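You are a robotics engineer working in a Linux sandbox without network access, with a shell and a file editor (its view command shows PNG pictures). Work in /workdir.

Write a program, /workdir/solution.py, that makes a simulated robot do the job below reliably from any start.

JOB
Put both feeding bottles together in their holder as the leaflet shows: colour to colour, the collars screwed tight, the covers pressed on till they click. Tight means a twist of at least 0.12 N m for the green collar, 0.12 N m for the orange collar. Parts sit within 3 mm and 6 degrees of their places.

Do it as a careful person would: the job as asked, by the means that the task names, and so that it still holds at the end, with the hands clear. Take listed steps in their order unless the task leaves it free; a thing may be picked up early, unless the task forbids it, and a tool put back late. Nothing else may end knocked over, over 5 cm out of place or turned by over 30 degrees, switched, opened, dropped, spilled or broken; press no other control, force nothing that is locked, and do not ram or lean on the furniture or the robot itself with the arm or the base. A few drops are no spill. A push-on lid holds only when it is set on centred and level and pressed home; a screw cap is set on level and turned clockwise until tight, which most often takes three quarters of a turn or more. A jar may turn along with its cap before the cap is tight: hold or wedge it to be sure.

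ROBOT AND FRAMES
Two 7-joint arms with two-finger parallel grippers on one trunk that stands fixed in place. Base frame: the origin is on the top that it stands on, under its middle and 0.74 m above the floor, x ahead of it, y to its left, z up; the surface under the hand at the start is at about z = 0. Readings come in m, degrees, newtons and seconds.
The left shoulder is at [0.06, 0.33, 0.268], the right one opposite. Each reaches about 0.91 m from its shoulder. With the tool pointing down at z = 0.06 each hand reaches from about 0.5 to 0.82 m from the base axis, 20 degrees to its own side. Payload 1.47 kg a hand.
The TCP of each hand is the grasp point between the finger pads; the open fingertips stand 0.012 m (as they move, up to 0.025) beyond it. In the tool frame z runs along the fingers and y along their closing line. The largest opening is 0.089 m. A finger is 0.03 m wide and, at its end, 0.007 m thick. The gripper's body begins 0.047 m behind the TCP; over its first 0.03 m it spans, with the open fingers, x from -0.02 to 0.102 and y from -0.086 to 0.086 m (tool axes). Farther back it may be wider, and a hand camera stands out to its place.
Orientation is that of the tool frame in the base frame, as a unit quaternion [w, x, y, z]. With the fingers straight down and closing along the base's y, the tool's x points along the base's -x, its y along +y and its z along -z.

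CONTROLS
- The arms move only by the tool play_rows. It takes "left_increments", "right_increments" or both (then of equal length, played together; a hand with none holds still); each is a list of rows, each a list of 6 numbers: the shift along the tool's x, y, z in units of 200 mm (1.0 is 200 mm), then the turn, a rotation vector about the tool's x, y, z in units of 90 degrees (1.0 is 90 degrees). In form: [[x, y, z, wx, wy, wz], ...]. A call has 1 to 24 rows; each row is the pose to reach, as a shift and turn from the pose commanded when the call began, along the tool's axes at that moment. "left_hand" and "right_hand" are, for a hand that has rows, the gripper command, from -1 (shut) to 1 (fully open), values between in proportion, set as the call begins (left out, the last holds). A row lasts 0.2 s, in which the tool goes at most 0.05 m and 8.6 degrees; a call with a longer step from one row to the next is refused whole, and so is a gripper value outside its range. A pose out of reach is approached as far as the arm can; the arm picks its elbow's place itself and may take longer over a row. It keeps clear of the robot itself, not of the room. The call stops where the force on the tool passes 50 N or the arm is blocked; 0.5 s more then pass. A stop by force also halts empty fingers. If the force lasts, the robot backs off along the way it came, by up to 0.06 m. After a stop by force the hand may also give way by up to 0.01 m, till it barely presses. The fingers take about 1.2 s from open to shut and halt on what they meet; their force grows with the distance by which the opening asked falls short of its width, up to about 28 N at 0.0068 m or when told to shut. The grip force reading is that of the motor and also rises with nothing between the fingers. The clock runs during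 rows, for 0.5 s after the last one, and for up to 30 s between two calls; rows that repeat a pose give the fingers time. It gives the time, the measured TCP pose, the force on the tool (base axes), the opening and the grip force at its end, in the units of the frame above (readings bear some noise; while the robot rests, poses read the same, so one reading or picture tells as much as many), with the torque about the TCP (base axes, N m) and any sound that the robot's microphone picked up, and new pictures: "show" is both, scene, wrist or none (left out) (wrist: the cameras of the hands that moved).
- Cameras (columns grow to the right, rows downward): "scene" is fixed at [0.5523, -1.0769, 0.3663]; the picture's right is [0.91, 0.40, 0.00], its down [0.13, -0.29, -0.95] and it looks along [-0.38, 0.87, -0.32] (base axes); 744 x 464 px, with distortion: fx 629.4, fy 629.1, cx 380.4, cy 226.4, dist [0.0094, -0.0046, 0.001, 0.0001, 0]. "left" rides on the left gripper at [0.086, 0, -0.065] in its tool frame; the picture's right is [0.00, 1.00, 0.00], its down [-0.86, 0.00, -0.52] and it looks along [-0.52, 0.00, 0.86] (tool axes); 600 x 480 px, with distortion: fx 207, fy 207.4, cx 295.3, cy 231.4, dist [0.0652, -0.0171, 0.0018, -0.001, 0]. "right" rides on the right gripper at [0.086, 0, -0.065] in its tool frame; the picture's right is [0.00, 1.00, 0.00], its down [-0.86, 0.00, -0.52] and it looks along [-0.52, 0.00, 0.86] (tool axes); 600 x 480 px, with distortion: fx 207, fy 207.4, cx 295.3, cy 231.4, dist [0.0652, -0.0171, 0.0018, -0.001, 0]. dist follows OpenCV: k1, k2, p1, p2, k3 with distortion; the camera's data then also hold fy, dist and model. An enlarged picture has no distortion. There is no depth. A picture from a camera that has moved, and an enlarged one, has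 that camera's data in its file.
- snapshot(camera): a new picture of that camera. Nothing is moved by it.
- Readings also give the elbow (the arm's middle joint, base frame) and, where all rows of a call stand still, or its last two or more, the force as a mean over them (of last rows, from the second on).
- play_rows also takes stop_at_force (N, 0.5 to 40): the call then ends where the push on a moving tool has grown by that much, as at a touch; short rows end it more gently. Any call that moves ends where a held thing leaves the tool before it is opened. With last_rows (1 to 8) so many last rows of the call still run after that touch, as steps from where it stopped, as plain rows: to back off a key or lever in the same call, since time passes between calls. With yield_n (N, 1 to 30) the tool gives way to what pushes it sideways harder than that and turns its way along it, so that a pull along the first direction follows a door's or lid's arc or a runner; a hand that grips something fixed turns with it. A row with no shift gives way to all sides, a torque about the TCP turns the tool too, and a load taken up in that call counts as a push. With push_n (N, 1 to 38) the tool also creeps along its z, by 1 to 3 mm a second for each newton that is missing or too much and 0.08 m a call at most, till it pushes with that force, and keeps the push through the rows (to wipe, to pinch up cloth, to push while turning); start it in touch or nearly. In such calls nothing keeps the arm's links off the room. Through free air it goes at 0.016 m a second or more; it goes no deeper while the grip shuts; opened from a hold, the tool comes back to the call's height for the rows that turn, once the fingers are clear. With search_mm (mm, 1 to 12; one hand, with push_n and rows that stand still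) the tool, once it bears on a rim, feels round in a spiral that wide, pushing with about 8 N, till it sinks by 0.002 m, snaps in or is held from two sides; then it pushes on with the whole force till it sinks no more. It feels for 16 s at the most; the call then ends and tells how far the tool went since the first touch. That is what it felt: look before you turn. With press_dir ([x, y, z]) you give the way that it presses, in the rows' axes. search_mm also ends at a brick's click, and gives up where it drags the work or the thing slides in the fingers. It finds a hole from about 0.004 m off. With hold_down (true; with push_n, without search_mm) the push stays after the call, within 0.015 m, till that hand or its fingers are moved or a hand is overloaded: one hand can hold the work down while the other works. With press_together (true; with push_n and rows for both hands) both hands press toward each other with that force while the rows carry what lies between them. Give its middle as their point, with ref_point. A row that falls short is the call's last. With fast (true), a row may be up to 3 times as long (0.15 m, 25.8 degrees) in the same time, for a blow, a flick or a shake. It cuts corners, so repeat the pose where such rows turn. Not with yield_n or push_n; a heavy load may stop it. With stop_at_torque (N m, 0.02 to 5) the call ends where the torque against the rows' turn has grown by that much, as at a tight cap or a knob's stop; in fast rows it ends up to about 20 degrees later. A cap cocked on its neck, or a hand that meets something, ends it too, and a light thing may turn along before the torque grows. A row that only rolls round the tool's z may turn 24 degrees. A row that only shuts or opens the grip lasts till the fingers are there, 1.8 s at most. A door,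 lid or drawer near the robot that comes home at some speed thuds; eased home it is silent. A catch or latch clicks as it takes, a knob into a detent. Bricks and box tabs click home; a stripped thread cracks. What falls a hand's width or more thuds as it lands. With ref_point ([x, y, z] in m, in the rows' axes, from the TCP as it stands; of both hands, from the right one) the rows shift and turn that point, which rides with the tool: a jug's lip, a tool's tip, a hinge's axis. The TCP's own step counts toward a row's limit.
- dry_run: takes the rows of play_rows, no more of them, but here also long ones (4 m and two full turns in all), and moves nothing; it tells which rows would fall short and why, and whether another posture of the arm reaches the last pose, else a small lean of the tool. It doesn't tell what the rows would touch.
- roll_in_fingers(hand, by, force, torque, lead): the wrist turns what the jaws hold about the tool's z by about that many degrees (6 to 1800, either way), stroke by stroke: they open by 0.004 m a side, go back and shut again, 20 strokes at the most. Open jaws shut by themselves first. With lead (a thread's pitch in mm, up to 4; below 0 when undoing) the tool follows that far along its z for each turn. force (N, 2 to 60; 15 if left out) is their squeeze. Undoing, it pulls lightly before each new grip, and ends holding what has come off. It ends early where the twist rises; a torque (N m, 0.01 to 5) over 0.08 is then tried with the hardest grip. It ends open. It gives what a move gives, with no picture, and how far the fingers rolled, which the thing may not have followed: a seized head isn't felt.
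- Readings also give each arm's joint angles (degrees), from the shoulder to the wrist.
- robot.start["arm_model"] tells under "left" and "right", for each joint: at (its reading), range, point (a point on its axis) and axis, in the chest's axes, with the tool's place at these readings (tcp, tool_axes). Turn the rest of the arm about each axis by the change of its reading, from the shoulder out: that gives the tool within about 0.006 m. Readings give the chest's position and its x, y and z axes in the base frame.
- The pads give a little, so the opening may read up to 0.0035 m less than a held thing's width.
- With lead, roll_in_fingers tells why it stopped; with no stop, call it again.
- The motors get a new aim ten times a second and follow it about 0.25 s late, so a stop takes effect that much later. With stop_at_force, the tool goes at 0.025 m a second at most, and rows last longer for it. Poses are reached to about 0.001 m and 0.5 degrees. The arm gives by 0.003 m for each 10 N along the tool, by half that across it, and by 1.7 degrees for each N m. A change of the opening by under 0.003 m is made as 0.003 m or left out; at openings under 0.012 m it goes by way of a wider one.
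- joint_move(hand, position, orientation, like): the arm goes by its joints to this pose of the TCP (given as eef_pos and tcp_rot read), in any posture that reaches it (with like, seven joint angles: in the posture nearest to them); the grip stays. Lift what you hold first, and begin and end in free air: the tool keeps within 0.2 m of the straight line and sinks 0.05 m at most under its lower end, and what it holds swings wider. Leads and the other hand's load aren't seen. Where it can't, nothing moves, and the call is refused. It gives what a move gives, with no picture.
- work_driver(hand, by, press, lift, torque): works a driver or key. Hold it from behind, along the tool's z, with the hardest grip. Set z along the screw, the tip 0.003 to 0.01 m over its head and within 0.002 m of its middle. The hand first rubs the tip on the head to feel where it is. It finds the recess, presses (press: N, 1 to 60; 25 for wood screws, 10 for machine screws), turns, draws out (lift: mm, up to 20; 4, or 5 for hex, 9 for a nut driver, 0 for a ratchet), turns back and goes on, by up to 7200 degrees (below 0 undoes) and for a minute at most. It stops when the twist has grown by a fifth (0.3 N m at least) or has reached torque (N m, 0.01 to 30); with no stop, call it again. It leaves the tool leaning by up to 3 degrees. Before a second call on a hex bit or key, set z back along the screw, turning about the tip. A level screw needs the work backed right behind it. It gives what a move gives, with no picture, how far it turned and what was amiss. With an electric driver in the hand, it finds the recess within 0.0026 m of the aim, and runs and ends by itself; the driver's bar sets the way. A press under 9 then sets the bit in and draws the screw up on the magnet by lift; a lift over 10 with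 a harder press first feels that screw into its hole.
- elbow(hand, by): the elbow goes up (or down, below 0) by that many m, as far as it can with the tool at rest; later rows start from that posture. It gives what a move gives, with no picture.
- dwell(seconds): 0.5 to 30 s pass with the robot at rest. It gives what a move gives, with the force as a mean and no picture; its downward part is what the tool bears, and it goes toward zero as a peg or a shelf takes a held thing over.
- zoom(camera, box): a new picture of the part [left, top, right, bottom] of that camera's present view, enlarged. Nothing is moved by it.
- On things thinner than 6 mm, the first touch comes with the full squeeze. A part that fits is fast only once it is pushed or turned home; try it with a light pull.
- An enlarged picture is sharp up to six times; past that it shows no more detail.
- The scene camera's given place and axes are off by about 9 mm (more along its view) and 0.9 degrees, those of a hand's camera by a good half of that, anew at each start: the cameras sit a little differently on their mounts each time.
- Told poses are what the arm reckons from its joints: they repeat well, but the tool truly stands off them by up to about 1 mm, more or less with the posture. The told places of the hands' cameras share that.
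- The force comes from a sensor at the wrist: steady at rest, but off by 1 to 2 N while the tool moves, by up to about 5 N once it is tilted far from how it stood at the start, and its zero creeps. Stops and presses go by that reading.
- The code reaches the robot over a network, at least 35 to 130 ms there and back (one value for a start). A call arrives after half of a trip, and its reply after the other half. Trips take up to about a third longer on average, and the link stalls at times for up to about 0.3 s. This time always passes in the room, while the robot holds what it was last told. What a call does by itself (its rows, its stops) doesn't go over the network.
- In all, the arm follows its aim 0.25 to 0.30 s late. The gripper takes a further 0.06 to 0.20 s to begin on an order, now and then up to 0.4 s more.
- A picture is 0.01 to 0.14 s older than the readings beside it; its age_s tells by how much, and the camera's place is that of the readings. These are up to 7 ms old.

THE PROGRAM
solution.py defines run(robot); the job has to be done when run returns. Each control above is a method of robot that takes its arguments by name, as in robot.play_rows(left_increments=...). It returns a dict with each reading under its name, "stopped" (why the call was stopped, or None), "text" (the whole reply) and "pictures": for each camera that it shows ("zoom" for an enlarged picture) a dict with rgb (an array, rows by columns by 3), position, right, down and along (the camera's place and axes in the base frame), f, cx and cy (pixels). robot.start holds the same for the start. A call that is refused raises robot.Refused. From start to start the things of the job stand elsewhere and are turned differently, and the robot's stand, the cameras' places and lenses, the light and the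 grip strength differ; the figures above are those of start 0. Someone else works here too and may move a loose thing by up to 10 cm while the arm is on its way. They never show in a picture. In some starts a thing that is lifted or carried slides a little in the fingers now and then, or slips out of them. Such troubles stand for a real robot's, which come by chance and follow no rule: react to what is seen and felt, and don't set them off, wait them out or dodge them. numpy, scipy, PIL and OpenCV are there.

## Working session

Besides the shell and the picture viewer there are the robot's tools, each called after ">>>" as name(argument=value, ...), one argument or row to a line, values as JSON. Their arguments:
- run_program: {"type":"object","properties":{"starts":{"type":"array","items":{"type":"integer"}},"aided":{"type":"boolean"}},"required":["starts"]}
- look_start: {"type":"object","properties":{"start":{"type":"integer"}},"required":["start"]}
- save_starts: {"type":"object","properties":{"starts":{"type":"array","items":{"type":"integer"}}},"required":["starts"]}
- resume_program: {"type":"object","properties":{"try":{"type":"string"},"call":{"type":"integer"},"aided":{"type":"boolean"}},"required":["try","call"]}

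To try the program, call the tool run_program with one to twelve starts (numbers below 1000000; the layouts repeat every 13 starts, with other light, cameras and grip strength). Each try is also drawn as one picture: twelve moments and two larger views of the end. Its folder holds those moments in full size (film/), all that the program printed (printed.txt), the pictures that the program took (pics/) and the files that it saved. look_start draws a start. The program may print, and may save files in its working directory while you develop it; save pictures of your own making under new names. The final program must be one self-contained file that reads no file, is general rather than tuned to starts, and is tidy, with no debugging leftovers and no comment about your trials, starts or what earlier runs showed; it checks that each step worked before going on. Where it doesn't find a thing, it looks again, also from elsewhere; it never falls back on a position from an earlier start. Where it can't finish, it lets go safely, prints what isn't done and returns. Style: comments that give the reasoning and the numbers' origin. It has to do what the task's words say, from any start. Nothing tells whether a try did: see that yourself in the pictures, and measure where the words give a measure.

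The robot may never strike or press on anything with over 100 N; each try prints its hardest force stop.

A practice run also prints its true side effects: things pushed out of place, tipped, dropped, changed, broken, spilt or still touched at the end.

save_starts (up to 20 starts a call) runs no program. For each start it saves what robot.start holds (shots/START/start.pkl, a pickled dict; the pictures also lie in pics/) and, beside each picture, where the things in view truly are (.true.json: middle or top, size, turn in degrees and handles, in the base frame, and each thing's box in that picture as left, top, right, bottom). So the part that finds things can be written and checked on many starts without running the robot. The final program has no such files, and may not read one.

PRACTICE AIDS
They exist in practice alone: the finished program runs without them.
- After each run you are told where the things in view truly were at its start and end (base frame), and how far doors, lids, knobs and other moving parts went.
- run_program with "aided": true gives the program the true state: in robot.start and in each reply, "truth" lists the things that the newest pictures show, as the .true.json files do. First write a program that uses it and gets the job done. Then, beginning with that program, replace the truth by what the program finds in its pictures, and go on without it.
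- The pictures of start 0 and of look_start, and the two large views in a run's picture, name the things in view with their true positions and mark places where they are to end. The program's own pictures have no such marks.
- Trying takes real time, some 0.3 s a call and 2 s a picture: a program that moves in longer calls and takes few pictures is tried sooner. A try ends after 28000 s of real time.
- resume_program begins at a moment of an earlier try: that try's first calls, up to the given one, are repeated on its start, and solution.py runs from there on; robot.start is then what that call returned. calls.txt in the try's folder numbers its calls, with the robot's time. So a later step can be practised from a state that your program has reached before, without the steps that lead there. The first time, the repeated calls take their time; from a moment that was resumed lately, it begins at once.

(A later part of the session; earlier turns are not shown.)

```bash
cd /workdir; cat src/f_look.py
```

```text
# ---------------------------------------------------------------- getting about and looking

HOVER = 0.15                            # TCP height at which the fingertips pass over a standing bottle
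LEANS = (0, 5, 10, 15, 20, 26, 32)      # close to its own foot the arm reaches only with the hand leaning outward
# Where the camera looks the table over from: distance and direction from the arm's foot, and height.
LOOKOUTS = ((0.38, -25, 0.30), (0.30, 15, 0.30), (0.28, 55, 0.30), (0.22, 90, 0.24), (0.20, 130, 0.22))
SEEN = 0.3                              # edge score that shows a part to be there: it earns about 0.6, clutter 0.15


def lookout(radius, side, z):
    return hand_at(BASE + radius * heading(side) + z * UP, side, pose_of(np.zeros(3), DOWN))


class Scout:
    """Takes the hand about without touching anything, and keeps track of where things are."""

    def __init__(self, robot):
        self.arm, self.room = Arm(robot), Room()
        self.survey = None      # the latest wide pictures
        self.held = None        # the part in the hand
        self.hold = None        # the tool's pose in that part's frame
        self.snags = []         # the tool's poses where steps went wrong; the next try goes another way if it can

    def swept(self, poses, opening, load=None):
        """Points of hand and wrist at these poses, and of a load given by its points in the tool frame."""
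        points = hand_points(opening) if load is None else np.r_[hand_points(opening), load]
        wrist = 0.055 * np.r_[np.eye(3), -np.eye(3)]
        return np.array([np.r_[apply(pose, points), wrist_centre(pose) + wrist] for pose in poses])

    def route(self, goal):
        """The lowest way to the goal that passes well over everything, or None."""
        start = self.arm.pose()
        load = apply(np.linalg.inv(self.hold), self.held.solid.skin) if self.held else None
        for z in np.arange(max(min(start[2, 3], goal[2, 3]), HOVER), 0.5, 0.025):
            up, over = raised(start, max(z - start[2, 3], 0)), raised(goal, max(z - goal[2, 3], 0))
            across = arc(up, over)
            points = self.swept([up] + in_steps(up, across, 0.015, 8), self.arm.opening, load)
            # Even where nothing is known to stand, someone may have put a bottle by now.
            lowest = BOTTLE.height + 0.008 if self.held and apart(start[:3, 3], goal[:3, 3]) > 0.03 else 0.02
            if self.room.clearance(points) > 0.015 and points[..., 2].min() > lowest:
                return [up] * bool(z > start[2, 3]) + across + [goal] * bool(z > goal[2, 3])
        return None

    def travel(self, goal, opening=None):
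        way = self.route(goal)
        if way is None:
            raise Trouble("no free way for the arm")
        if self.held:
            # A part is drawn out of where it stands gently, and is well clear before the way bends.
            way = in_steps(self.arm.pose(), way[:1], 0.025, 8) + way
        self.arm.move(way, opening, fast=self.held is None)

    def cost_of(self, pose, rise, opening, sight, but, margin=0.005):
        """How awkward it is to come straight down to this pose and see that point from it; None if too tight."""
        poses = [raised(pose, z) for z in np.linspace(0, rise, int(rise / 0.015) + 2)]
        twist = wrap(bearing(pose[:3, 0]) - bearing(pose[:3, 3] - BASE))
        points = self.swept(poses, opening)
        if abs(twist) > 160 or points[..., 2].min() < 0.0015:
            return None
        free = self.room.clearance(points, but)
        if free < margin:
            return None
        ring = np.array([sight + 0.02 * heading(a) for a in range(0, 360, 45)])
        blind = np.mean([self.room.hides((p @ MOUNT)[:3, 3], ring, but) for p in (poses[0], poses[-1])])
        swing = abs(wrap(bearing(pose[:3, 0]) - bearing(self.arm.pose()[:3, 0])))
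        cramped = ramp(min(map(elbow_room, poses)), 0.06, 0)
        snags = sum(apart(snag[:3, 3], pose[:3, 3]) < 0.02 and np.linalg.norm(difference(snag, pose)[1]) < 20
                    for snag in self.snags)
        twisted = abs(twist) / 100 + 3 * ramp(abs(twist), 120, 160)     # the last joint ends at 175 degrees
        return twisted + swing / 400 + 4 * ramp(free, 0.02, 0) + 4 * blind + 4 * cramped + 3 * snags

    def can_reach(self, pose, rise):
        way = self.route(raised(pose, rise))
        # A little more reach toward the arm's foot is asked for, to leave room for corrections.
        nearer = pose_of(0.005 * unit(at_height(BASE - pose[:3, 3], 0))) @ pose
        return way is not None and self.arm.reaches(way + [pose, nearer])

    def choose_yaw(self, position, hold, rise, opening, but, margin=0.005, cramped=False):
        """The best way to turn the hand for working straight down onto a place, or None."""
        side, options = bearing(position - BASE), []
        for yaw in side + np.arange(-150, 151, 15):
            pose = hand_at(position, yaw, hold)
            if cramped or not is_cramped(pose):
                cost = self.cost_of(pose, rise, opening, position + 0.02 * UP, but, margin)
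                options += [(cost, yaw)] * (cost is not None)
        # Reach is best with the camera's side outward, so the least twisted of all is always among those tried.
        options = sorted(options)[:5] + sorted(sorted(options)[5:], key=lambda option: abs(option[1] - side))[:2]
        return next((yaw for _, yaw in options if self.can_reach(hand_at(position, yaw, hold), rise)), None)

    def go_home(self):
        """Up, and by the joints into the plain elbow-up posture from which everything is reached best."""
        pose = self.arm.pose()
        self.arm.play([raised(pose, max(0.34 - pose[2, 3], 0))])
        home = lookout(0.36, -25, 0.36)
        x, y, z, w = Rotation.from_matrix(home[:3, :3]).as_quat()
        self.arm.call("joint_move", hand="right", position=home[:3, 3].tolist(), orientation=[w, x, y, z],
                      like=[-25, -20, 0, 120, 0, 80, 0])

    def park_left_arm(self):
        """Up over the leaflet and off to its own side."""
        start = self.arm.pose("left")
        way = [raised(start, 0.42 - start[2, 3]), pose_of([0.33, 0.25, 0.42], start[:3, :3])]
        self.arm.call("play_rows", left_increments=self.arm.rows(in_steps(start, way, 0.048, 8)[:24], "left"))

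    # ------------------------------------------------------------ the whole table

    def look_round(self, aside=0):
        """Wide pictures from all the lookouts; `aside` shifts them, for a second opinion."""
        self.go_home()
        views = []
        for radius, side, z in LOOKOUTS:
            try:
                self.travel(lookout(radius + aside / 400, side - aside, z), None if self.held else OPEN)
            except Dropped:
                raise
            except Trouble:
                pass    # a picture from wherever the hand got to serves too
            views.append(self.arm.look())
        self.find_all(views)

    def find_all(self, views):
        """Confirms each thing where it was, and searches the table for those that are not there."""
        room, table = self.room, table_colour(views)
        room.leaflet = Survey(views, table).leaflet()
        self.survey = survey = Survey(views, table, lambda eye, points: leaflet_hides(room.leaflet, eye, points))
        allowed = near_the_arm()

        def claim(position, radius):
            allowed[np.linalg.norm(GRID - position[:2], axis=-1) < radius + 0.012] = False

        def search(part, foot):
            found = survey.candidates(part.visible_solid, part.kind.marks(part.colour), foot, allowed, 5)
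            return [item for item in found if item[0] > 0.08]

        def still_there(part):
            near = survey.nearest_views(part.position + part.solid.height * UP)
            hidden = self.hider(room.stack(part.colour) if part.placed else [part], False)
            return fit_standing(near, part.visible_solid, part.position, 0.004, hidden)[1] > SEEN

        # Once the bottles are in it, the holder is confirmed by them and found anew by what is on top of them.
        stacks = [room.stack(colour) for colour in COLOURS]
        if not all(stack[0].pose is not None and any(map(still_there, stack[:2])) for stack in stacks):
            found = [search(stack[-1], 0 if stack[-1].pose is None else stack[-1].position[2]) for stack in stacks]
            # Green is on the left for one who faces the leaflet.
            pairs = [(a[0] + b[0], a[1], b[1]) for a in found[0] for b in found[1]
                     if abs(apart(a[1], b[1]) - SOCKET_PITCH) < 0.012
                     and (len(stacks[0]) > 1 or (b[1] - a[1]) @ room.leaflet[:3, 0] > 0)]
            for colour, position in zip(COLOURS, max(pairs, key=lambda pair: pair[0])[1:] if pairs else ()):
                room.move_stack(colour, position)
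        for part in room.standing():
            if part.placed or still_there(part):
                claim(part.position, part.solid.radius)
            else:
                part.pose = None
        # The most telling looks come first, so that their places are not offered to the others.
        for kind in (COLLARS, VENTS, BOTTLES, COVERS, TEATS):
            sought = [part for part in (room.parts[kind, colour] for colour in COLOURS)
                      if part.pose is None and not (part.placed or part.astray or part is self.held)]
            for part in sought:
                for _, position in search(part, kind.foot)[:1]:
                    part.pose = pose_of(position)
                    claim(position, part.solid.radius)
            places = [part.position for part in sought if part.pose is not None]
            if len(places) == 2 and kind in (BOTTLES, VENTS, TEATS):
                # Bottles are told apart by their bands; of two like parts each goes to the socket on its side.
                greenness = survey.greenness if kind is BOTTLES else lambda place: -place @ room.leaflet[:3, 0]
                if greenness(places[0]) < greenness(places[1]):
                    sought[0].pose, sought[1].pose = sought[1].pose, sought[0].pose
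            if places and kind is VENTS:
                room.pegs = places if len(places) == 2 else room.pegs + places

    # ------------------------------------------------------------ single things

    def look_from(self, poses, point, size, but=()):
        """An enlarged picture of the point from the first of the poses that is free and has it in sight, or None."""
        ring = point + np.array([0.02 * heading(a) for a in range(0, 360, 45)])
        for pose in poses:
            column = self.swept([raised(pose, z) for z in (0, 0.03, 0.06, 0.09)], OPEN)
            if self.room.clearance(column, but) > 0.02 and self.room.hides((pose @ MOUNT)[:3, 3], ring, but).mean() < 0.3:
                way = self.route(pose)
                if way is not None and self.arm.reaches(way):
                    self.arm.move(way, OPEN, fast=True)
                    return self.arm.look_closely(point, size)
        return None

    def calibrate_camera(self, collar):
        """Looks at a collar from all round and from near and far: only the camera's true place explains it all."""
        side, views = bearing(collar.position - BASE), []
        for twist, offset in ((110, (-0.05, 0.06, 0.22)), (110, (0, 0, 0.08)), (0, (-0.04, -0.06, 0.15)),
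                              (0, (0, 0, 0.07)), (-110, (0, 0, 0.08)), (-110, (0.02, 0.03, 0.22))):
            poses = [raised(hand_at(collar.position, side + twist + more, pose_of(offset, DOWN)), higher)
                     for higher in (0, 0.07) for more in (0, 25, -25, 45, -45)]
            views.append(self.look_from(poses, collar.position + 0.011 * UP, 0.1, [collar]))
        views = [view for view in views if view is not None]
        error, rest = calibrate(views, COLLAR, collar.position) if len(views) >= 4 else (None, np.inf)
        if rest > 0.6 * MM:
            raise Trouble("the camera could not be calibrated")
        self.arm.camera_error = error
        for view in self.survey.views:
            view.error = error
        for part in self.room.standing():
            part.pose = None
        self.find_all(self.survey.views)

    def hider(self, but, with_load=True):
        """A test for what the things in the room and the part in the hand hide from the camera."""
        def hidden(eye, points):
            result = self.room.hides(eye, points, but)
            if self.held and with_load:
                to_part = self.hold @ np.linalg.inv(self.arm.pose())
                result |= self.held.solid.hides(apply(to_part, eye), apply(to_part, points))
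            return result
        return hidden

    def look_at(self, part, reach):
        """An enlarged picture of an upright part, with room round it for it to be off by that reach."""
        solid = part.visible_solid
        low = max(solid.above, 0)
        return self.arm.look_closely(part.position + (low + solid.height) / 2 * UP,
                                     max(2 * solid.radius, solid.height - low) + 2 * reach + 0.015)

    def measure(self, part, reach=0.012):
        """Looks closely at a part that stands by itself, and corrects its place."""
        position, score = fit_standing([self.look_at(part, reach)], part.solid, part.position, reach, self.hider([part]))
        if score < SEEN:
            raise Trouble(f"the {part} is not where it was")
        part.pose = pose_of(position)

    def check_stack(self, colour):
        """Looks closely at a stack, corrects its place and makes sure that the part on top sits right."""
        stack = self.room.stack(colour)
        top, hidden = stack[-1], self.hider(stack)
        views = [self.look_at(top, 0.012)]

        def locate(parts):
            # A bottle has play in its socket, so under one the socket does not count.
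            position, score = fit_standing(views, Pile(parts[1:] or parts), at_height(top.position, 0), 0.012, hidden)
            if score > SEEN:
                self.room.move_stack(colour, position)
            return score > SEEN

        if locate(stack):
            position, score = fit_standing(views, top.visible_solid, top.position, 0.002, hidden)
            if score > SEEN and apart(position, top.position) < 0.0025:
                top.doubted = False
                return
        in_place = len(stack) > 1 and locate(stack[:-1])
        # A part that has been seen to sit right is given up only on a second look.
        if top.doubted and len(stack) > 1:
            top.left_at = apply(top.pose, top.kind.anchors[-1] * UP) if in_place else None
            top.pose, top.placed, top.fastened, top.astray = None, False, False, True
        top.doubted = True
        raise Trouble(f"the {top} does not sit right" if in_place else f"the {top} is not where it was")

    def own_colour(self, part, view, point):
        """How surely each pixel has the part's colour, and how far the pixel counts."""
        colour = colour_maps(view, self.survey.table)[part.hue]
        if part.kind is BOTTLES:
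            # Its bands are thin, so they are widened by 4 mm.
            colour = cv2.dilate(colour, np.ones((2 * round(0.004 * view.pixels_per_metre(point)) + 1,) * 2, np.uint8))
        others = [apply(other.pose, other.solid.skin) for other in self.room.standing([part])
                  if other.hue == part.hue and other.kind in STEPS[1:]]
        # A burnt-out pixel cannot speak against the colour, nor one on another such part for it.
        return colour, np.maximum(colour, view.rgb.max(-1) < 250) * ~covered(view, others)

    def recognise(self, part, views, point):
        """The pose and edge score of a part that the enlarged pictures show near that point."""
        kind, hidden = part.kind, self.hider([part] + self.room.stack(part.colour))
        maps = [self.own_colour(part, view, point) for view in views]

        def is_coloured(pose):
            points, found, free = apply(pose, kind.paint), 0, 0
            for view, (colour, unclaimed) in zip(views, maps):
                pixels = view.project(points)[None]
                counts = sample(unclaimed, pixels)[0] * view.sees(points)
                found, free = found + counts @ sample(colour, pixels)[0], free + counts.sum()
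            # Gloss and the part's own far side take away about half of it.
            return found / max(free, len(points) / 3) > 0.3

        pose, score = fit_any_pose(views, kind, point, is_coloured, hidden)
        if pose is not None:
            # The point may have been well off, so the search is made once more round what was found.
            anchors = apply(pose, kind.anchors[:, None] * UP)
            nearest = anchors[np.linalg.norm(anchors - point, axis=1).argmin()]
            if np.linalg.norm(nearest - point) > 0.009 and score < 0.6:
                pose, score = max((pose, score), fit_any_pose(views, kind, nearest, is_coloured, hidden),
                                  key=lambda fit: fit[1])
        return pose, score

    def inspect(self, part, point):
        """Finds how a part lies near that point, from two sides. Returns whether it is there."""
        side = bearing(point - BASE)
        # The camera needs no place right over the part, and the arm is cramped near its foot.
        over = BASE + max(apart(point, BASE), 0.2) * heading(side) + max(point[2] + 0.16, 0.2) * UP
        under = [other for other in self.room.standing() if apart(other.position, point) < 0.03 and other.placed]
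        views = []
        for twists in ((70, 110, 40, 150, 20), (-70, -110, -40, -150, -20), (0,)):
            poses = [hand_at(over, side + twist, pose_of(higher * UP, DOWN)) for higher in (0, 0.08) for twist in twists]
            view = self.look_from(poses, point, 1.5 * part.solid.height + 0.06, under) if len(views) < 2 else None
            views += [view] * (view is not None)
        pose, score = self.recognise(part, views, point) if views else (None, 0)
        if score < SEEN + 0.05:
            return False
        if tilt_of(pose) < 5:
            # Upright: on the table unless it is clearly higher.
            middle = apply(pose, part.solid.height / 2 * UP) - part.solid.height / 2 * UP
            pose = pose_of(middle if middle[2] > 0.004 else at_height(middle, 0))
        part.pose = pose
        return True

    def likely_places(self, part):
        """Where the latest wide pictures show the part's colour with the bare table behind it."""
        top = self.survey.table_top()

        def hidden(eye, points):
            # The floor is orange too, and the leaflet shows all the parts in their colours.
            ground = eye + (points - eye) * (eye[2] / np.maximum(eye[2] - points[..., 2:], 0.01))
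            return leaflet_hides(self.room.leaflet, eye, ground) | ~top[cell_of(ground)]

        maps = [np.multiply(*self.own_colour(part, view, at_height(view.camera[:3, 3], 0))) for view in self.survey.views]
        return Survey(self.survey.views, self.survey.table, hidden).patches(maps)

    def search_for(self, part):
        """Finds a part that may lie anywhere and any way round."""
        # On its own stack it is hard to make out from afar, so that place is always looked at.
        seat = at_height(self.room.stack(part.colour)[0].position, part.kind.seat + part.kind.anchors[-1])
        places = [place for place in self.likely_places(part) if np.linalg.norm(place - seat) > 0.03]
        if not any(self.inspect(part, place) for place in places[:1] + [seat] + places[1:]):
            raise Trouble(f"the {part} is nowhere to be seen")
```

```bash
cd /workdir; cat src/g_handle.py
```

```text
# ---------------------------------------------------------------- picking and placing

def tipped(tilt):
    return pose_of(np.zeros(3), turn([0, tilt, 0]))


def span_of(points, tool, width, rises=(0,)):
    """How far apart the fingers must be to clear the points, at that pose and at these heights over it."""
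    x, y, z = np.concatenate([apply(np.linalg.inv(raised(tool, rise)), points) for rise in rises]).T
    return 2 * np.abs(y[(np.abs(x) < 0.017) & (z < fingertip(width))]).max(initial=0)


# The tool's pose in the room and in the part's frame, the part's width there, the opening to come with,
# and whether the part can be righted from this hold.
Grasp = namedtuple("Grasp", "cost tool hold width opening rights")


class Handler(Scout):
    """Picks parts up, sets them down and sets them in their places."""

    def __init__(self, robot):
        super().__init__(robot)
        self.outline = None     # of the held part, as it looked when it was gripped
        self.width = 0          # the opening at that time
        self.exact = False      # whether the hold is known well enough to set the part in its place

    def seat_of(self, part):
        """Where the part is to go, and how far over that it waits for a look at what is below."""
        below = [other for other in self.room.stack(part.colour) if other is not part]
        top = max(other.position[2] + other.solid.height for other in below)
        # The camera has to see past the part in the hand.
        gap = {BOTTLES: 0.065, TEATS: 0.045}.get(part.kind, 0.03)
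        return at_height(below[-1].position, part.kind.seat), top + gap - part.kind.seat

    def seat_hold(self, part, hold):
        """The hold at which the part is let go, counted from its seat."""
        if part.kind is VENTS:
            # Fingers round the flange must stop over the bottle's rim.
            lowest = part.kind.seat + apply(hold, hand_points(part.kind.width)[:12])[:, 2].min()
            return raised(hold, max(RIM + 0.002 - lowest, 0))
        # A squeezed teat binds on the 10 mm boss of the vent tube; let go, it springs round and slides down.
        return raised(hold, 0.006) if part.kind is TEATS else hold

    def seat_yaw(self, part, hold, cramped):
        seat, wait = self.seat_of(part)
        but = self.room.stack(part.colour)[1:] + [part]
        return self.choose_yaw(seat, self.seat_hold(part, hold), wait, part.kind.width + 0.016, but, 0.004, cramped)

    def lower(self, pose, guarded, force):
        """Down to the pose, the last stretch slowly and ending at a touch. Returns how far it stayed above."""
        height = self.arm.pose()[2, 3] - pose[2, 3]
        if height > guarded + 0.005:
            self.arm.move([raised(pose, height - 0.005), raised(pose, guarded)], length=0.03)
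        stopped = self.arm.play([pose], length=0.005, stop_at_force=force)["stopped"]
        if stopped and "force" not in stopped:
            raise Trouble(stopped)
        return self.arm.pose()[2, 3] - pose[2, 3]

    def look_in_hand(self):
        solid = self.held.solid
        middle = apply(self.arm.pose() @ np.linalg.inv(self.hold), solid.height / 2 * UP)
        return self.arm.look_closely(middle, max(2 * solid.radius, solid.height) + 0.035)

    def close_on(self, part, width):
        """Grips the part where it is known to be that wide."""
        before = self.arm.opening
        self.arm.grip(width - part.kind.gives if part.kind.gives else 0)
        if not (self.arm.holds() and width - 0.007 < self.arm.opening < width + 0.008):
            self.arm.grip(before)
            raise Trouble(f"the fingers missed the {part}")
        self.held, self.width, part.pose = part, self.arm.opening, None

    def plan_pick(self, part):
        """How to take a standing part, as (hold, rise, yaw, opening, whether that hold also suits its seat)."""
        kind, second_best = part.kind, None
        for cramped, margin, slack in ((False, 0.005, 0.02), (False, 0.001, 0.01), (True, 0.001, 0.01)):
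            # The part keeps its lean in the fingers, so the lean has to suit both ends of the way.
            for lean in LEANS:
                hold, opening = kind.hold(lean), 2 * part.solid.radius + slack
                rise = max(HOVER - part.position[2] - hold[2, 3], part.solid.height - kind.tips + 0.03)
                yaw = self.choose_yaw(part.position, hold, rise, opening, [part], margin, cramped)
                if yaw is not None:
                    if self.seat_yaw(part, hold, cramped) is not None:
                        return hold, rise, yaw, opening, True
                    second_best = second_best or (hold, rise, yaw, opening, False)
        if second_best is None:
            raise Trouble(f"no way to take the {part}")
        return second_best

    def pick_standing(self, part):
        kind = part.kind
        hold, rise, yaw, opening, self.exact = self.plan_pick(part)
        self.travel(raised(hand_at(part.position, yaw, hold), rise), opening)
        self.measure(part)
        if self.lower(hand_at(part.position, yaw, hold), part.solid.height - kind.tips + 0.01, 6) > 0.002:
            raise Trouble(f"the fingers met something at the {part}")
        self.measure(part, 0.008)
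        # Closing centres and squares the part between the pads; along them it stays where it was seen.
        standing = hand_at(part.position, yaw, np.eye(4))
        self.close_on(part, kind.width)
        self.hold = hold
        view = self.look_in_hand()
        seen = np.linalg.inv(standing) @ view.tool
        self.hold = pose_of(seen[:3, 3] * [1, 0, 1], turn([0, np.degrees(np.arcsin(-seen[2, 0])), 0]) @ DOWN)
        self.outline = Outline(view, part.solid, view.tool @ np.linalg.inv(self.hold))

    def check_hold(self):
        """Sees whether the part has slid or swung in the fingers since it was gripped, and takes that in."""
        view, kind = self.look_in_hand(), self.held.kind
        pose = view.tool @ np.linalg.inv(self.hold)
        slides = np.arange(-0.002, 0.016, 0.00025)
        scores = edge_score([view], self.outline, pose, -slides[:, None] * UP)
        best = (scores - 5 * np.abs(slides)).argmax()
        # Between flat pads a part can only shift in their plane and swing about the line they close on.
        pivot, line = pose_of((kind.tips + 0.008) * UP), np.arange(-0.014, 0.0141, 0.001)
        shifts = np.array([(x, 0, z) for x in line for z in line]) @ pose[:3, :3].T
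        tries = []
        for swing in range(-24, 25, 4):
            swung = pose @ pivot @ tipped(swing) @ np.linalg.inv(pivot)
            found = edge_score([view], self.outline, swung, shifts, 0.7 * MM) - 3 * np.linalg.norm(shifts, axis=1)
            tries.append((found.max() - abs(swing) / 300, pose_of(shifts[found.argmax()]) @ swung))
        free = fit_edges([view], self.outline, max(tries, key=lambda item: item[0])[1], [0.003, 0.001, 0.003, 1, 4, 0])
        free_score = edge_score([view], self.outline, free)[0]
        if max(free_score, scores[best]) < SEEN * 0.7:
            self.exact = False
            raise Trouble(f"the {self.held} is not in the fingers as it was")
        if scores[best] > 0.8 * free_score:
            self.hold = raised(self.hold, slides[best] * (abs(slides[best]) > 0.0006))
        else:
            self.hold = np.linalg.inv(free) @ view.tool
            # One picture fixes a long part's pose well enough, but not a short one's.
            self.exact = kind in (BOTTLES, VENTS)
        return slides[best], scores[best], difference(pose, free), free_score

    def put(self, part):
        """Sets the held part in its place and lets go."""
        kind = part.kind
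        yaw = self.seat_yaw(part, self.hold, False)
        yaw = self.seat_yaw(part, self.hold, True) if yaw is None else yaw
        if yaw is None:
            self.exact = False
            return
        seat, wait = self.seat_of(part)
        self.travel(raised(hand_at(seat, yaw, self.hold), wait))
        self.check_stack(part.colour)
        self.check_hold()
        if not self.exact:
            return
        seat = self.seat_of(part)[0]
        goal = hand_at(seat, yaw, self.seat_hold(part, self.hold))
        try:
            self.insert(kind, goal)
        except Dropped:
            # So near its seat, a part that leaves the fingers has most likely just arrived early.
            if self.arm.pose()[2, 3] > goal[2, 3] + 0.02:
                raise
        self.let_go(0.016, part.solid.height - kind.tips + 0.02)
        part.pose, part.placed, part.doubted, part.turned, part.clicked = pose_of(seat), True, True, 0, False
        self.check_stack(part.colour)
        part.left_at = None

    def insert(self, kind, goal):
        """Lowers the held part until it is caught so that it can be let go."""
        # The slow stretch begins a little over where the part first comes close to what is below.
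        guarded = {BOTTLES: 0.036, VENTS: 0.02, TEATS: 0.012, COLLARS: 0.02, COVERS: 0.015}[kind]
        short = self.lower(raised(goal, -0.0005), guarded, 5)
        if short > 0.0035 and kind in (BOTTLES, COLLARS, COVERS):
            # These fit with half a millimetre to spare, so the hand may have to feel its way in.
            self.arm.push_down(8 if kind is BOTTLES else 5, search_mm=4)
            short = self.arm.pose()[2, 3] - goal[2, 3]
        # The short parts cannot fall off from here, and a teat drawn back would pull the vent tube along.
        if short > 0.012 and kind in (BOTTLES, VENTS):
            self.arm.lift(self.seat_of(self.held)[1] - short)
            self.exact = kind is VENTS
            raise Trouble(f"the {self.held} caught {short / MM:.0f} mm above its seat")

    def let_go(self, wider, rise):
        part = self.held
        part.left_at = apply(self.arm.pose() @ np.linalg.inv(self.hold), part.kind.anchors[-1] * UP)
        self.arm.grip(min(self.arm.opening + part.kind.gives + wider, OPEN))
        self.held, part.astray = None, True
        self.arm.lift(max(rise, 0.04))

    # ------------------------------------------------------------ parts that have fallen over

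    def resting(self, part, hold, tilt):
        """The hold's pose over a spot of table on which the part, so tilted, just touches; None if the hand cannot."""
        lowest = apply(tipped(tilt), part.solid.skin)[:, 2].min()
        pose = raised(tipped(tilt) @ hold, -lowest)
        lift = max(0.003 - apply(pose, hand_points(2 * part.solid.radius + 0.02))[:, 2].min(), 0)
        # Beyond 60 degrees of lean the wrist comes down among the things on the table.
        return raised(pose, lift) if lift < 0.008 and -pose[2, 2] > 0.49 else None

    def standing_up(self, part, hold):
        """The pose for setting the part on its foot, as nearly upright as the hold allows, or None."""
        tilts = sorted(range(-part.kind.topples, part.kind.topples + 1, 2), key=abs) if part.kind is not VENTS else ()
        return next((pose for pose in (self.resting(part, hold, tilt) for tilt in tilts) if pose is not None), None)

    def lying_down(self, part, hold):
        poses = [self.resting(part, hold, sign * part.kind.lying) for sign in (-1, 1)]
        return next((pose for pose in poses if pose is not None), None)

    def grasps_of_fallen(self, part, pose, waist, roll=0):
        """Ways to take a part that lies so across that waist; `roll` tips the hand to one side."""
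        kind, tilt, side = part.kind, tilt_of(pose), bearing(pose[:3, 2])
        height, radius = waist
        width = kind.width if tilt < 30 else 2 * radius
        shell = np.r_[part.solid.skin, part.solid.surface(np.arange(0, part.solid.height / MM, 4))]
        is_flange = kind is VENTS and radius > 0.01
        if tilt > 172:
            frames = [(yaw, 180, 0) for yaw in range(0, 360, 20)]
        else:
            # The pads close across the axis. Taken askew, a part turns between them as they close, but a disc does not.
            frames = [(side + back + skew, sign * tilt, abs(skew)) for back, sign in ((0, 1), (180, -1))
                      for skew in (0, 15, -15, 30, -30, 45, -45)[:3 if is_flange else None]]
        for yaw, signed, skew in frames:
            frame = pose_of(apply(pose, height * UP), turn(yaw * UP)) @ tipped(signed) @ pose_of(-height * UP, turn(roll * UP))
            for lean in range(-48, 43, 6):
                hold = kind.hold(lean - signed) if tilt < 30 else side_hold(height, radius, lean - signed)
                # The fingers reach only as far round the part as the table lets them.
                tips = apply(frame @ hold, hand_points(width + 0.014 * bool(roll))[:12])
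                back = max(0.003 - tips[:, 2].min(), 0)
                hold = hold @ pose_of(back / (frame @ hold)[2, 2] * UP)
                opening = max(span_of(apply(pose, shell), frame @ hold, width, (0, 0.015, 0.03, 0.045)), width) + 0.013
                if back > 0.006 or opening > OPEN or tilt >= 30 and span_of(shell, hold, width) > width + 0.003:
                    continue
                if kind is VENTS:
                    # A vent tube cannot stand: held by its flange from above, it goes straight into its bottle.
                    rights = is_flange and not skew and 0 <= lean - signed <= 52
                else:
                    rights = self.standing_up(part, hold) is not None
                if rights or self.lying_down(part, hold) is not None:
                    # A hold that stands the part up with little tilt left is worth a stronger lean.
                    steep = max(abs(wrap(lean - signed)) - 36, 0) / 12 if rights else 10
                    yield Grasp(abs(lean) / 30 + skew / 10 + steep, frame @ hold, hold, width, opening, rights)

    def cost_of_grasp(self, part, grasp, place=np.eye(4)):
        tool = place @ grasp.tool
        cost = self.cost_of(tool, 0.1, grasp.opening, apply(tool, fingertip(grasp.width) * UP), [part], 0.002)
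        return np.inf if cost is None else cost + grasp.cost

    def choose_grasp(self, part):
        """A grasp within reach that rights the fallen part, or else one by which it can be laid somewhere better."""
        ways = [(waist, roll) for roll in (0, 18, -18) for waist in part.kind.waists]
        # After two misses the next way comes first.
        first = part.misses // 2 % len(ways)
        for waist, roll in ways[first:] + ways[:first]:
            options = [(self.cost_of_grasp(part, grasp), grasp) for grasp in self.grasps_of_fallen(part, part.pose, waist, roll)]
            grasps = [grasp for cost, grasp in sorted(options, key=lambda option: option[0]) if cost < np.inf]
            righting, plain = ([grasp for grasp in grasps if grasp.rights == wanted] for wanted in (True, False))
            for grasp in righting[:25] + plain[:30]:
                if self.can_reach(grasp.tool, 0.1):
                    return grasp
        raise Trouble(f"no way to take the fallen {part}")

    def pick_fallen(self, part):
        grasp, pose = self.choose_grasp(part), part.pose
        part.misses += 1
        self.travel(raised(grasp.tool, 0.1), grasp.opening)
        if self.lower(grasp.tool, 2 * part.solid.radius + 0.005, 6) > 0.005:
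            raise Trouble(f"the fingers met something at the fallen {part}")
        self.hold = grasp.hold @ np.linalg.inv(grasp.tool) @ self.arm.pose()
        self.close_on(part, grasp.width)
        self.exact, part.misses = False, 0
        if tilt_of(pose) < 30:
            # One that stands aslant leans in or on something, and is drawn off it along its own axis.
            self.arm.play([pose_of(0.03 * pose[:3, 2]) @ self.arm.pose()], length=0.01)
        if grasp.rights and part.kind is VENTS:
            self.find_vent_in_hand()

    def find_vent_in_hand(self):
        """Sees how the vent tube hangs; its flange may have cocked between the pads."""
        view, pivot = self.look_in_hand(), pose_of(VENTS.waists[0, 0] * UP)
        poses = [view.tool @ np.linalg.inv(self.hold) @ pivot @ pose_of(np.zeros(3), turn([cock, 0, 0])) @ np.linalg.inv(pivot)
                 for cock in range(-32, 33, 2)]
        pose = max(poses, key=lambda pose: edge_score([view], VENT, pose, blur=1.5 * MM)[0])
        pose = fit_edges([view], VENT, pose, [0.003, 0.003, 0.003, 3, 3, 0])
        self.hold, self.outline = np.linalg.inv(pose) @ view.tool, Outline(view, VENT, pose)
        self.exact = edge_score([view], VENT, pose)[0] > SEEN and abs(self.hold[2, 1]) < 0.3

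    def free_spots(self):
        """Bare spots well inside the table's edges where the arm moves freely, the roomy and near ones first."""
        bare = self.survey.likeness([("table", 0, 0, 44, 1)], 0)
        inside = cv2.distanceTransform(self.survey.table_top().astype(np.uint8), cv2.DIST_L2, 5) * CELL
        spots = []
        for spot in (BASE + r * heading(a) for r in np.arange(0.22, 0.56, 0.04) for a in range(-36, 76, 8)):
            room = self.room.clearance(np.array([spot + 0.1 * UP, spot]))
            if bare[cell_of(spot)] > 0.85 and room > 0.045 and inside[cell_of(spot)] > 0.06:
                merit = 3 * min(room, 0.11) + 3 * min(inside[cell_of(spot)], 0.13) - apart(spot, self.arm.pose()[:3, 3])
                spots.append((merit, spot))
        return [spot for _, spot in sorted(spots, key=lambda item: -item[0])]

    def set_down(self, part):
        """Stands the held part on a free spot; where the hold does not allow that, lays it there ready for it."""
        pose = self.standing_up(part, self.hold)
        stands = pose is not None
        pose = pose if stands else self.lying_down(part, self.hold)
        if pose is None:
            raise Trouble(f"the {part} cannot be set down as it is held")
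        pose = pose_of(-at_height(apply(pose @ np.linalg.inv(self.hold), part.solid.height / 2 * UP), 0)) @ pose
        resting, opening = pose @ np.linalg.inv(self.hold), 2 * part.solid.radius + 0.02
        # A part that is laid down has to be taken up once more, and the spot must suit that grasp as well.
        grasps = [] if stands else self.grasps_of_fallen(part, resting, part.kind.waists[0])
        again = sorted(grasps, key=lambda grasp: grasp.cost)[:1]
        options = []
        for rank, spot in enumerate(self.free_spots()[:16]):
            for yaw in bearing(spot - BASE) + np.arange(-150, 151, 30):
                place = hand_at(spot, yaw, np.eye(4))
                cost = self.cost_of(place @ pose, 0.1, opening, spot, [], 0.01)
                if cost is not None and self.room.clearance(apply(place @ resting, part.solid.skin)) > 0.02:
                    options.append((cost + rank / 10 + sum(self.cost_of_grasp(part, grasp, place) for grasp in again), place))
        for _, place in sorted(options, key=lambda option: option[0])[:30]:
            if all(self.can_reach(place @ tool, 0.1) for tool in [pose] + [grasp.tool for grasp in again]):
                break
        else:
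            raise Trouble(f"no free spot for the {part}")
        # The part may hang lower in the fingers than is known, so all of the way down is felt.
        self.travel(raised(place @ pose, 0.06))
        self.lower(raised(place @ pose, -0.002), 0.06, 4)
        self.let_go(0.024, 0.1)
        if not stands:
            self.snags.append(place @ pose)     # should it have to be laid down again, then not in the same way
```

```bash
cd /workdir; cat src/h_fasten.py; cat dev/debug.py; cat dev/x2.py
```

```text
# ---------------------------------------------------------------- screwing and pressing

TIGHT = 0.16            # N m: the 0.12 asked for, and a margin for the sensor
MOST_TWIST = 0.3        # a stroke ends here, to spare the thread


class Fitter(Handler):
    """Fastens the parts that have been set on."""

    def choose_sweep(self, collar, opening):
        """A hold on the collar, and the yaws between which the hand can turn it in one stroke."""
        position, but = at_height(collar.position, COLLAR_TIGHT), self.room.stack(collar.colour)
        side, options = bearing(position - BASE), []
        for lean in LEANS[:5]:
            poses = {twist: hand_at(position, side + twist, COLLARS.hold(lean)) for twist in range(-120, 121, 10)}
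            free = [twist for twist, pose in poses.items()
                    if self.room.clearance(self.swept([pose, raised(pose, 0.05)], opening), but) > 0.008]
            for first, span in ((first, span) for first in free for span in (160, 120, 90, 60, 40)):
                twists = range(first, first - span - 1, -10)
                if all(twist in free for twist in twists):
                    cramped = any(is_cramped(poses[twist]) for twist in twists)
                    merit = span - abs(2 * first - span) / 4 - 3 * lean - 150 * cramped
                    options.append((merit, lean, side + first, span, [poses[twist] for twist in twists[::2]]))
        for _, lean, first, span, poses in sorted(options, key=lambda option: -option[0])[:60]:
            way = self.route(raised(poses[0], 0.06))
            if way is not None and self.arm.reaches(way + poses):
                return COLLARS.hold(lean), first, first - span
        raise Trouble(f"no room to turn the {collar}")

    def twist(self, axis):
        """The wrist's torque about the upright line through that point; clockwise turning makes it positive."""
        state = self.arm.state
        return state["right_wrist_torque"][2] + np.cross(self.arm.pose()[:3, 3] - axis, state["right_ft_force"])[2]

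    def stroke(self, axis, angle, push, opening):
        """Grips the collar, turns it clockwise while pressing it down, and lets go. Returns angle and twist."""
        self.arm.grip(0)
        start = self.arm.pose()
        about, count = pose_of(at_height(axis, 0)), min(int(np.ceil(angle / (8 if angle > 45 else 4))), 22)
        poses = [about @ pose_of(np.zeros(3), turn(-angle * i / count * UP)) @ np.linalg.inv(about) @ start
                 for i in range(1, count + 1)]
        # Still rows come first, so that the push has built up when the turn begins.
        reply = self.arm.push_down(push, [start] * min(24 - count, 6) + poses, stop_at_torque=MOST_TWIST)
        turned, loaded = -wrap(bearing(self.arm.pose()[:3, 0]) - bearing(start[:3, 0])), self.twist(axis)
        self.arm.grip(opening)
        # After a stop the arm slackens at once, so the reading no longer shows the twist.
        return turned, MOST_TWIST if "torque grew" in (reply["stopped"] or "") else loaded - self.twist(axis)

    def screw(self, collar):
        """Only friction in the socket holds the bottle: 0.012 to 0.016 N m for each newton that presses it down."""
        opening = 2 * COLLAR.radius + 0.014
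        hold, first, last = self.choose_sweep(collar, opening)
        self.travel(raised(hand_at(collar.position, first, hold), 0.06), opening)
        self.check_stack(collar.colour)
        if self.lower(hand_at(collar.position, first, hold), 0.03, 6) > 0.002:
            raise Trouble(f"the fingers met something at the {collar}")
        # 7 N holds the bottle against the free thread's 0.03 N m; the last strokes need more.
        for push in [7] * 24 + [14, 17, 20, 14, 20]:
            left = THREAD_TURNS + 10 - collar.turned
            if push == 7 and left < 5:
                continue
            turned, twist = self.stroke(collar.position, min(first - last, left if push == 7 else 40), push, opening)
            collar.turned += turned
            foot = max(COLLARS.seat - THREAD_PITCH * collar.turned / 360, COLLAR_TIGHT)
            collar.pose = pose_of(at_height(collar.position, foot))
            if twist > TIGHT:
                break
            # The arm gave by 0.3 mm a newton, and its aim is still that much too deep.
            now, place = bearing(self.arm.pose()[:3, 0]), collar.position + 0.0003 * push * UP
            yaws = np.linspace(now, now + wrap(first - now), int(abs(wrap(first - now)) / 15) + 2)[1:]
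            stopped = self.arm.play([hand_at(place, yaw, hold) for yaw in yaws], 0.07, 16, fast=True)["stopped"]
            if stopped:
                raise Trouble(stopped)
        self.arm.lift(0.065)
        if twist <= TIGHT:
            raise Trouble(f"the {collar} does not get tight")
        collar.pose = pose_of(at_height(collar.position, COLLAR_TIGHT))
        self.check_stack(collar.colour)
        collar.fastened = True

    def press(self, cover):
        """Presses on the cover's flat top with the shut fingertips: a grip on its sides would slide."""
        but = self.room.stack(cover.colour)
        for cramped, lean in ((cramped, lean) for cramped in (False, True) for lean in LEANS):
            # A leaning hand touches with the fingertips' low corner.
            corner = pose_of([-0.013 * bool(lean), 0, -fingertip(0)])
            hold = pose_of(COVER.height * UP, turn([0, lean, 0]) @ DOWN) @ corner
            yaw = self.choose_yaw(cover.position, hold, 0.04, 0, but, 0.004, cramped)
            if yaw is not None:
                break
        else:
            raise Trouble(f"no way to press the {cover}")
        self.travel(raised(hand_at(cover.position, yaw, hold), 0.04), 0)
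        self.check_stack(cover.colour)
        clicks = self.arm.clicks
        self.lower(raised(hand_at(cover.position, yaw, hold), -0.001), 0.008, 4)
        self.arm.push_down(30)
        self.arm.lift(0.055)
        cover.clicked |= self.arm.clicks > clicks
        if not cover.clicked:
            raise Trouble(f"the {cover} did not click")
        cover.pose = pose_of(at_height(cover.position, COVER_HOME))
        self.check_stack(cover.colour)
        cover.fastened = True


# ======== development wrapper (not in the final file)
import pickle, time, traceback
LOG = []; TXT = []; N = dict(call=0, pic=0, truth=[], depth=0)
np.set_printoptions(precision=1, suppress=True, linewidth=200)
def say(*a): TXT.append(' '.join(str(x) for x in a))
def true_near(p, kind=None):
    c = [(np.linalg.norm(np.array([*t['centre'][:2], t['foot_top_z'][0]]) - p), i) for i, t in enumerate(N['truth'])
         if kind is None or t['name'].endswith(kind.name.replace('socket', 'holder'))]
    return N['truth'][min(c)[1]] if c else None
def true_off(p, kind):
    t = true_near(p, kind)
    if t is None: return ''
    q = np.array([*t['centre'][:2], t['foot_top_z'][0]])
    if kind is SOCKETS: q = min((q + g * 0.055 * heading(t['yaw']) for g in (-1, 1)), key=lambda x: apart(x, p))
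    return f"err={(p - q) * 1e3} tilt={t['tilt']}"
_call = Arm.call
def call(self, control, **k):
    N['call'] += 1
    try: r = _call(self, control, **k)
    except Dropped:
        say(f"    #{N['call']} t={self.state['clock']} DROP at p={self.pose()[:3,3]*1e3} w={self.opening*1e3:.1f} heard={self.state.get('heard')}"); raise
    if r.get('truth'): N['truth'] = r['truth']
    for c in r.get('pictures', {}).values(): N['pic'] += 1; c['n'] = N['pic']
    if control not in ('dry_run', 'zoom', 'snapshot'):
        p = self.pose(); o = {a: (np.round(b, 2).tolist() if a != 'right_increments' else len(b)) for a, b in k.items() if a in ('right_increments', 'right_hand', 'push_n', 'stop_at_force', 'yield_n', 'search_mm')}
        ex = [l[:110] for l in r['text'].split('\n') if not l.startswith(('left_', 'right_', 'clock', 'chest')) and 'joints allow' not in l]
        say(f"    #{N['call']} t={r['clock']} {list(o.values())} p={p[:3,3]*1e3} tw={wrap(bearing(p[:3,0])-bearing(p[:3,3]-BASE)):.0f} ln={180-tilt_of(p):.1f} F={r['right_ft_force']} T={r['right_wrist_torque'][2]} w={r['right_width']*1e3:.1f} g={r['right_grip_force']} e={r['right_elbow'][2]*1e3:.0f}", ex or '', r.get('heard') or '')
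    elif control == 'dry_run' and 'fall short' in r['text']: say(f"    #{N['call']} dry:", r['text'][r['text'].find('fall short'):][10:130])
    return r
Arm.call = call
_vi = View.__init__
def vi(self, picture, error, opening): _vi(self, picture, error, opening); self.n = picture.get('n')
View.__init__ = vi
def vrec(v): return dict(n=v.n, error=v.error, opening=v.opening, call=N['call'], truth=N['truth'])
_fs = fit_standing
def fit_standing(views, solid, position, reach, hidden=None):
    q, s = _fs(views, solid, position, reach, hidden); N['fit'] = (views, position, q, s); N.setdefault('fits', []).append(N['fit']); N['fits'] = N['fits'][-3:]; return q, s
def wrap_method(name, after=None):
    f = getattr(Job, name)
    def g(self, *a, **k):
        if after is None: say(f"{name} {' '.join(str(x) for x in a if isinstance(x, (Part, str)))} #{N['call']}")
        r = None
        try:
            r = f(self, *a, **k); return r
        except Trouble as t:
            if not getattr(t, 'said', 0): say('  TROUBLE', t); t.said = 1
            raise
        finally:
            if after: after(self, r, *a)
    setattr(Job, name, g)
def a_measure(self, r, part, *a):
    views, p0, q, s = N['fit']
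    if views[0].n != N['pic']: return
    say(f"  measure {part} pic{views[0].n} moved={(q-p0)[:2]*1e3} score={s:.2f}", true_off(q, part.kind))
    LOG.append(dict(vrec(views[0]), what='measure', kind=part.kind.name, colour=part.colour, placed=part.placed, p0=p0, q=q, score=s))
def a_stack(self, r, colour):
    fs = [f for f in N['fits'] if f[0] and f[0][0].n == N['pic']]
    if not fs: return
    top = self.room.stack(colour)[-1]; views, p0, q, s = fs[0]
    say(f"  stack {top} pic{N['pic']} moved={(q-p0)[:2]*1e3} scores={[round(float(f[3]), 2) for f in fs]} top={(fs[1][2]-q)[:2]*1e3 if len(fs) > 1 else ''}", true_off(at_height(q, top.position[2]), top.kind))
    LOG.append(dict(vrec(views[0]), what='measure', kind=top.kind.name, colour=colour, placed=True, p0=at_height(p0, top.position[2]), q=at_height(q, top.position[2]), score=s))
def true_in_tool(self, tag):
    p = self.arm.pose(); t = true_near((p @ np.linalg.inv(self.hold))[:3, 3], self.held.kind)
    return f"{tag} true-mine middle (tool) {apply(np.linalg.inv(p), np.array(t['centre'])) * 1e3 - apply(np.linalg.inv(self.hold), self.held.solid.height / 2 * UP) * 1e3} tilt {t['tilt']}" if t else ''
def a_hand(self, r):
    if r is None: return
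    say(f"  hold pic{N['pic']} slide={r[0]*1e3:.1f} s={r[1]:.2f} free={r[2][0]*1e3} {r[2][1]} s={r[3]:.2f} exact={self.exact}", true_in_tool(self, ''))
_fa = Job.recognise
def recognise(self, part, views, point):
    t0 = time.process_time(); r = _fa(self, part, views, point); N['any'] = (views, point, r, time.process_time() - t0); return r
Job.recognise = recognise
def a_inspect(self, r, part, point):
    if r is None: return
    if 'any' not in N: return say('  inspect: no views', point * 1e3)
    views, _, (pose, s), dt = N.pop('any')
    if pose is None: return say('  inspect: nothing at', point * 1e3, [v.n for v in views], [(t['centre'], t['tilt']) for t in N['truth'] if t['name'].endswith(part.kind.name)])
    mid = apply(pose, part.solid.height / 2 * UP); t = true_near(mid, part.kind)
    say(f"  inspect {part} pics{[v.n for v in views]} at {point*1e3} -> mid {mid*1e3} tilt {tilt_of(pose):.0f} to {bearing(pose[:3,2]):.0f} s={s:.2f} {dt:.0f}s", f"true {np.array(t['centre'])*1e3} tilt {t['tilt']}" if t else '')
    for v in views: LOG.append(dict(vrec(v), what='inspect', kind=part.kind.name, colour=part.colour, point=point, fit=pose, score=s, others=[(o.kind.name, o.pose) for o in self.room.standing([part])], leaflet=self.room.leaflet))
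def a_find(self, r, views):
    say('  found', [f"{p.kind.name[:3]}{p.colour[0]} {np.round(p.position[:2]*1e3).astype(int).tolist()}" for p in self.room.standing() if not p.placed or p.kind is SOCKETS], 'missing', [str(m) for m in self.room.parts.values() if m.pose is None])
    LOG.append(dict(what='survey', views=[vrec(v) for v in views], parts=[(o.kind.name, o.colour, o.pose, o.placed) for o in self.room.parts.values()]))
def a_cal(self, r, c): say('  camera', self.arm.camera_error[:3, 3] * 1e3, np.round(difference(np.eye(4), self.arm.camera_error)[1], 2).tolist())
for n_, a_ in (('measure', a_measure), ('check_stack', a_stack), ('check_hold', a_hand), ('inspect', a_inspect), ('find_all', a_find), ('calibrate_camera', a_cal)): wrap_method(n_, a_)
for n_ in ('pick_standing', 'pick_fallen', 'find_vent_in_hand', 'put', 'set_down', 'screw', 'press', 'look_round', 'search_for'): wrap_method(n_)
class Stop(BaseException): pass
STATES = {}
def dump_state(job):
    return dict(parts={(k.name, c): {a: b for a, b in vars(p).items() if a not in ('kind', 'solid')} for (k, c), p in job.room.parts.items()},
                leaflet=job.room.leaflet, pegs=job.room.pegs, error=job.arm.camera_error, lens={a: b for a, b in job.arm.lens.items() if a != 'rgb'},
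                held=job.held and (job.held.kind.name, job.held.colour), hold=job.hold, exact=job.exact, width=job.width, outline=job.outline and dict(vars(job.outline)))
def load_state(robot, path, call):
    st = pickle.loads(pickle.load(open(path + '/states.pkl', 'rb'))[call]); lens = dict(st['lens'], rgb=np.zeros((480, 600, 3), np.uint8))
    robot.start.setdefault('pictures', {}).setdefault('right', lens)
    job = Job(robot); job.arm.lens = lens; job.arm.camera_error = st['error']; job.room.leaflet = st['leaflet']; job.room.pegs = st['pegs']
    for (k, c), p in job.room.parts.items():
        vars(p).update(st['parts'][k.name, c])
        if st['held'] == (k.name, c): job.held = p
    job.hold, job.exact, job.width = st['hold'], st['exact'], st.get('width', 0)
    if st['outline']: job.outline = Outline.__new__(Outline); vars(job.outline).update(st['outline'])
    if 'right_eef_pos' not in robot.start: job.arm.call('dwell', seconds=0.5)
    return job
_adv = Job.advance
def advance(self, part):
    STATES[N['call']] = pickle.dumps(dump_state(self)); flush()
    if sum('TROUBLE' in l for l in TXT) > DEV.get('troubles', 4): raise Stop('troubles')
    if self.arm.state['clock'] > DEV.get('clock', 800): raise Stop('clock')
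    if DEV.get('until') and DEV['until'](self, part): raise Stop('until')
    try:
        if DEV.get('hook') and DEV['hook'](self, part): return
        return _adv(self, part)
    except Trouble as t:
        if not getattr(t, 'said', 0): say('  TROUBLE', t); t.said = 1
        raise
Job.advance = advance
_rec = Job.recover
def recover(self, part, count):
    if sum('TROUBLE' in l for l in TXT) > DEV.get('troubles', 4): raise Stop('troubles')
    return _rec(self, part, count)
Job.recover = recover
_stroke = Job.stroke
def stroke(self, *a):
    r = _stroke(self, *a); say(f"  stroke push={a[2]} turned={r[0]:.0f} twist={r[1]:.3f}"); N['twist'] = N.get('twist', []) + [round(r[1], 2)] * bool(r[1] > 0.12); return r
Job.stroke = stroke
def flush():
    open('log.txt', 'w').write('\n'.join(TXT) + '\n'); pickle.dump(LOG, open('log.pkl', 'wb')); pickle.dump(STATES, open('states.pkl', 'wb'))
_run = run
def run(robot):
    import resource
    t0 = time.process_time()
    try:
        if DEV.get('resume'):
            N['call'] = DEV['resume'][1]; job = load_state(robot, '/workdir/runs/' + DEV['resume'][0], DEV['resume'][1])
            if DEV.get('survey'): job.look_round()
            job.work()
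        else: _run(robot)
    except (Exception, Stop) as e:
        say(traceback.format_exc()[-900:]); print('EXC', repr(e)[:200])
    tr = [l.replace('the ', '').replace(' of ', ' ') for l in TXT if 'TROUBLE' in l]
    print(f"calls {N['call']} pics {N['pic']} cpu {time.process_time()-t0:.0f}s {resource.getrusage(0).ru_maxrss>>10}MB twists {[float(t) for t in N.get('twist', [])]} troubles:", [l[10:60] for l in tr if 'TEST' not in l][:8])
    flush()
DEV = {}
DROPS = {}
def exp(self, part):
    if not DROPS:
        DROPS['rng'] = rng = np.random.default_rng(int(abs(self.arm.camera_error[0, 3]) * 1e4) + DEV.get('seed', 0))
        for k in STEPS:
            if rng.random() < DEV.get('p', {}).get(k.name, 1): DROPS[k, COLOURS[rng.integers(2)]] = rng.uniform(0.2, 0.9)
    if not (self.held is part and self.exact and (part.kind, part.colour) in DROPS): return
    share = DROPS.pop((part.kind, part.colour))
    yaw = self.seat_yaw(part, self.hold, False)
    yaw = self.seat_yaw(part, self.hold, True) if yaw is None else yaw
    seat, wait = self.seat_of(part)
    way = self.route(raised(hand_at(seat, yaw, self.hold), wait))
    steps = in_steps(self.arm.pose(), in_steps(self.arm.pose(), way[:1], 0.025, 8) + way, 0.03, 8)
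    n = min(int(share * len(steps)), len(steps) - 1)
    self.arm.move(steps[:n + 1])
    try: self.arm.play(steps[n + 1:n + 4] or steps[-1:], right_hand=min(2 * (max(self.arm.opening, 2 * part.solid.radius) + 0.008) / OPEN - 1, 1))
    except Dropped: pass
    say(f'TESTDROP {part} share {share:.2f} at', self.arm.pose()[:3, 3] * 1e3)
    raise Dropped('TEST drop')
```

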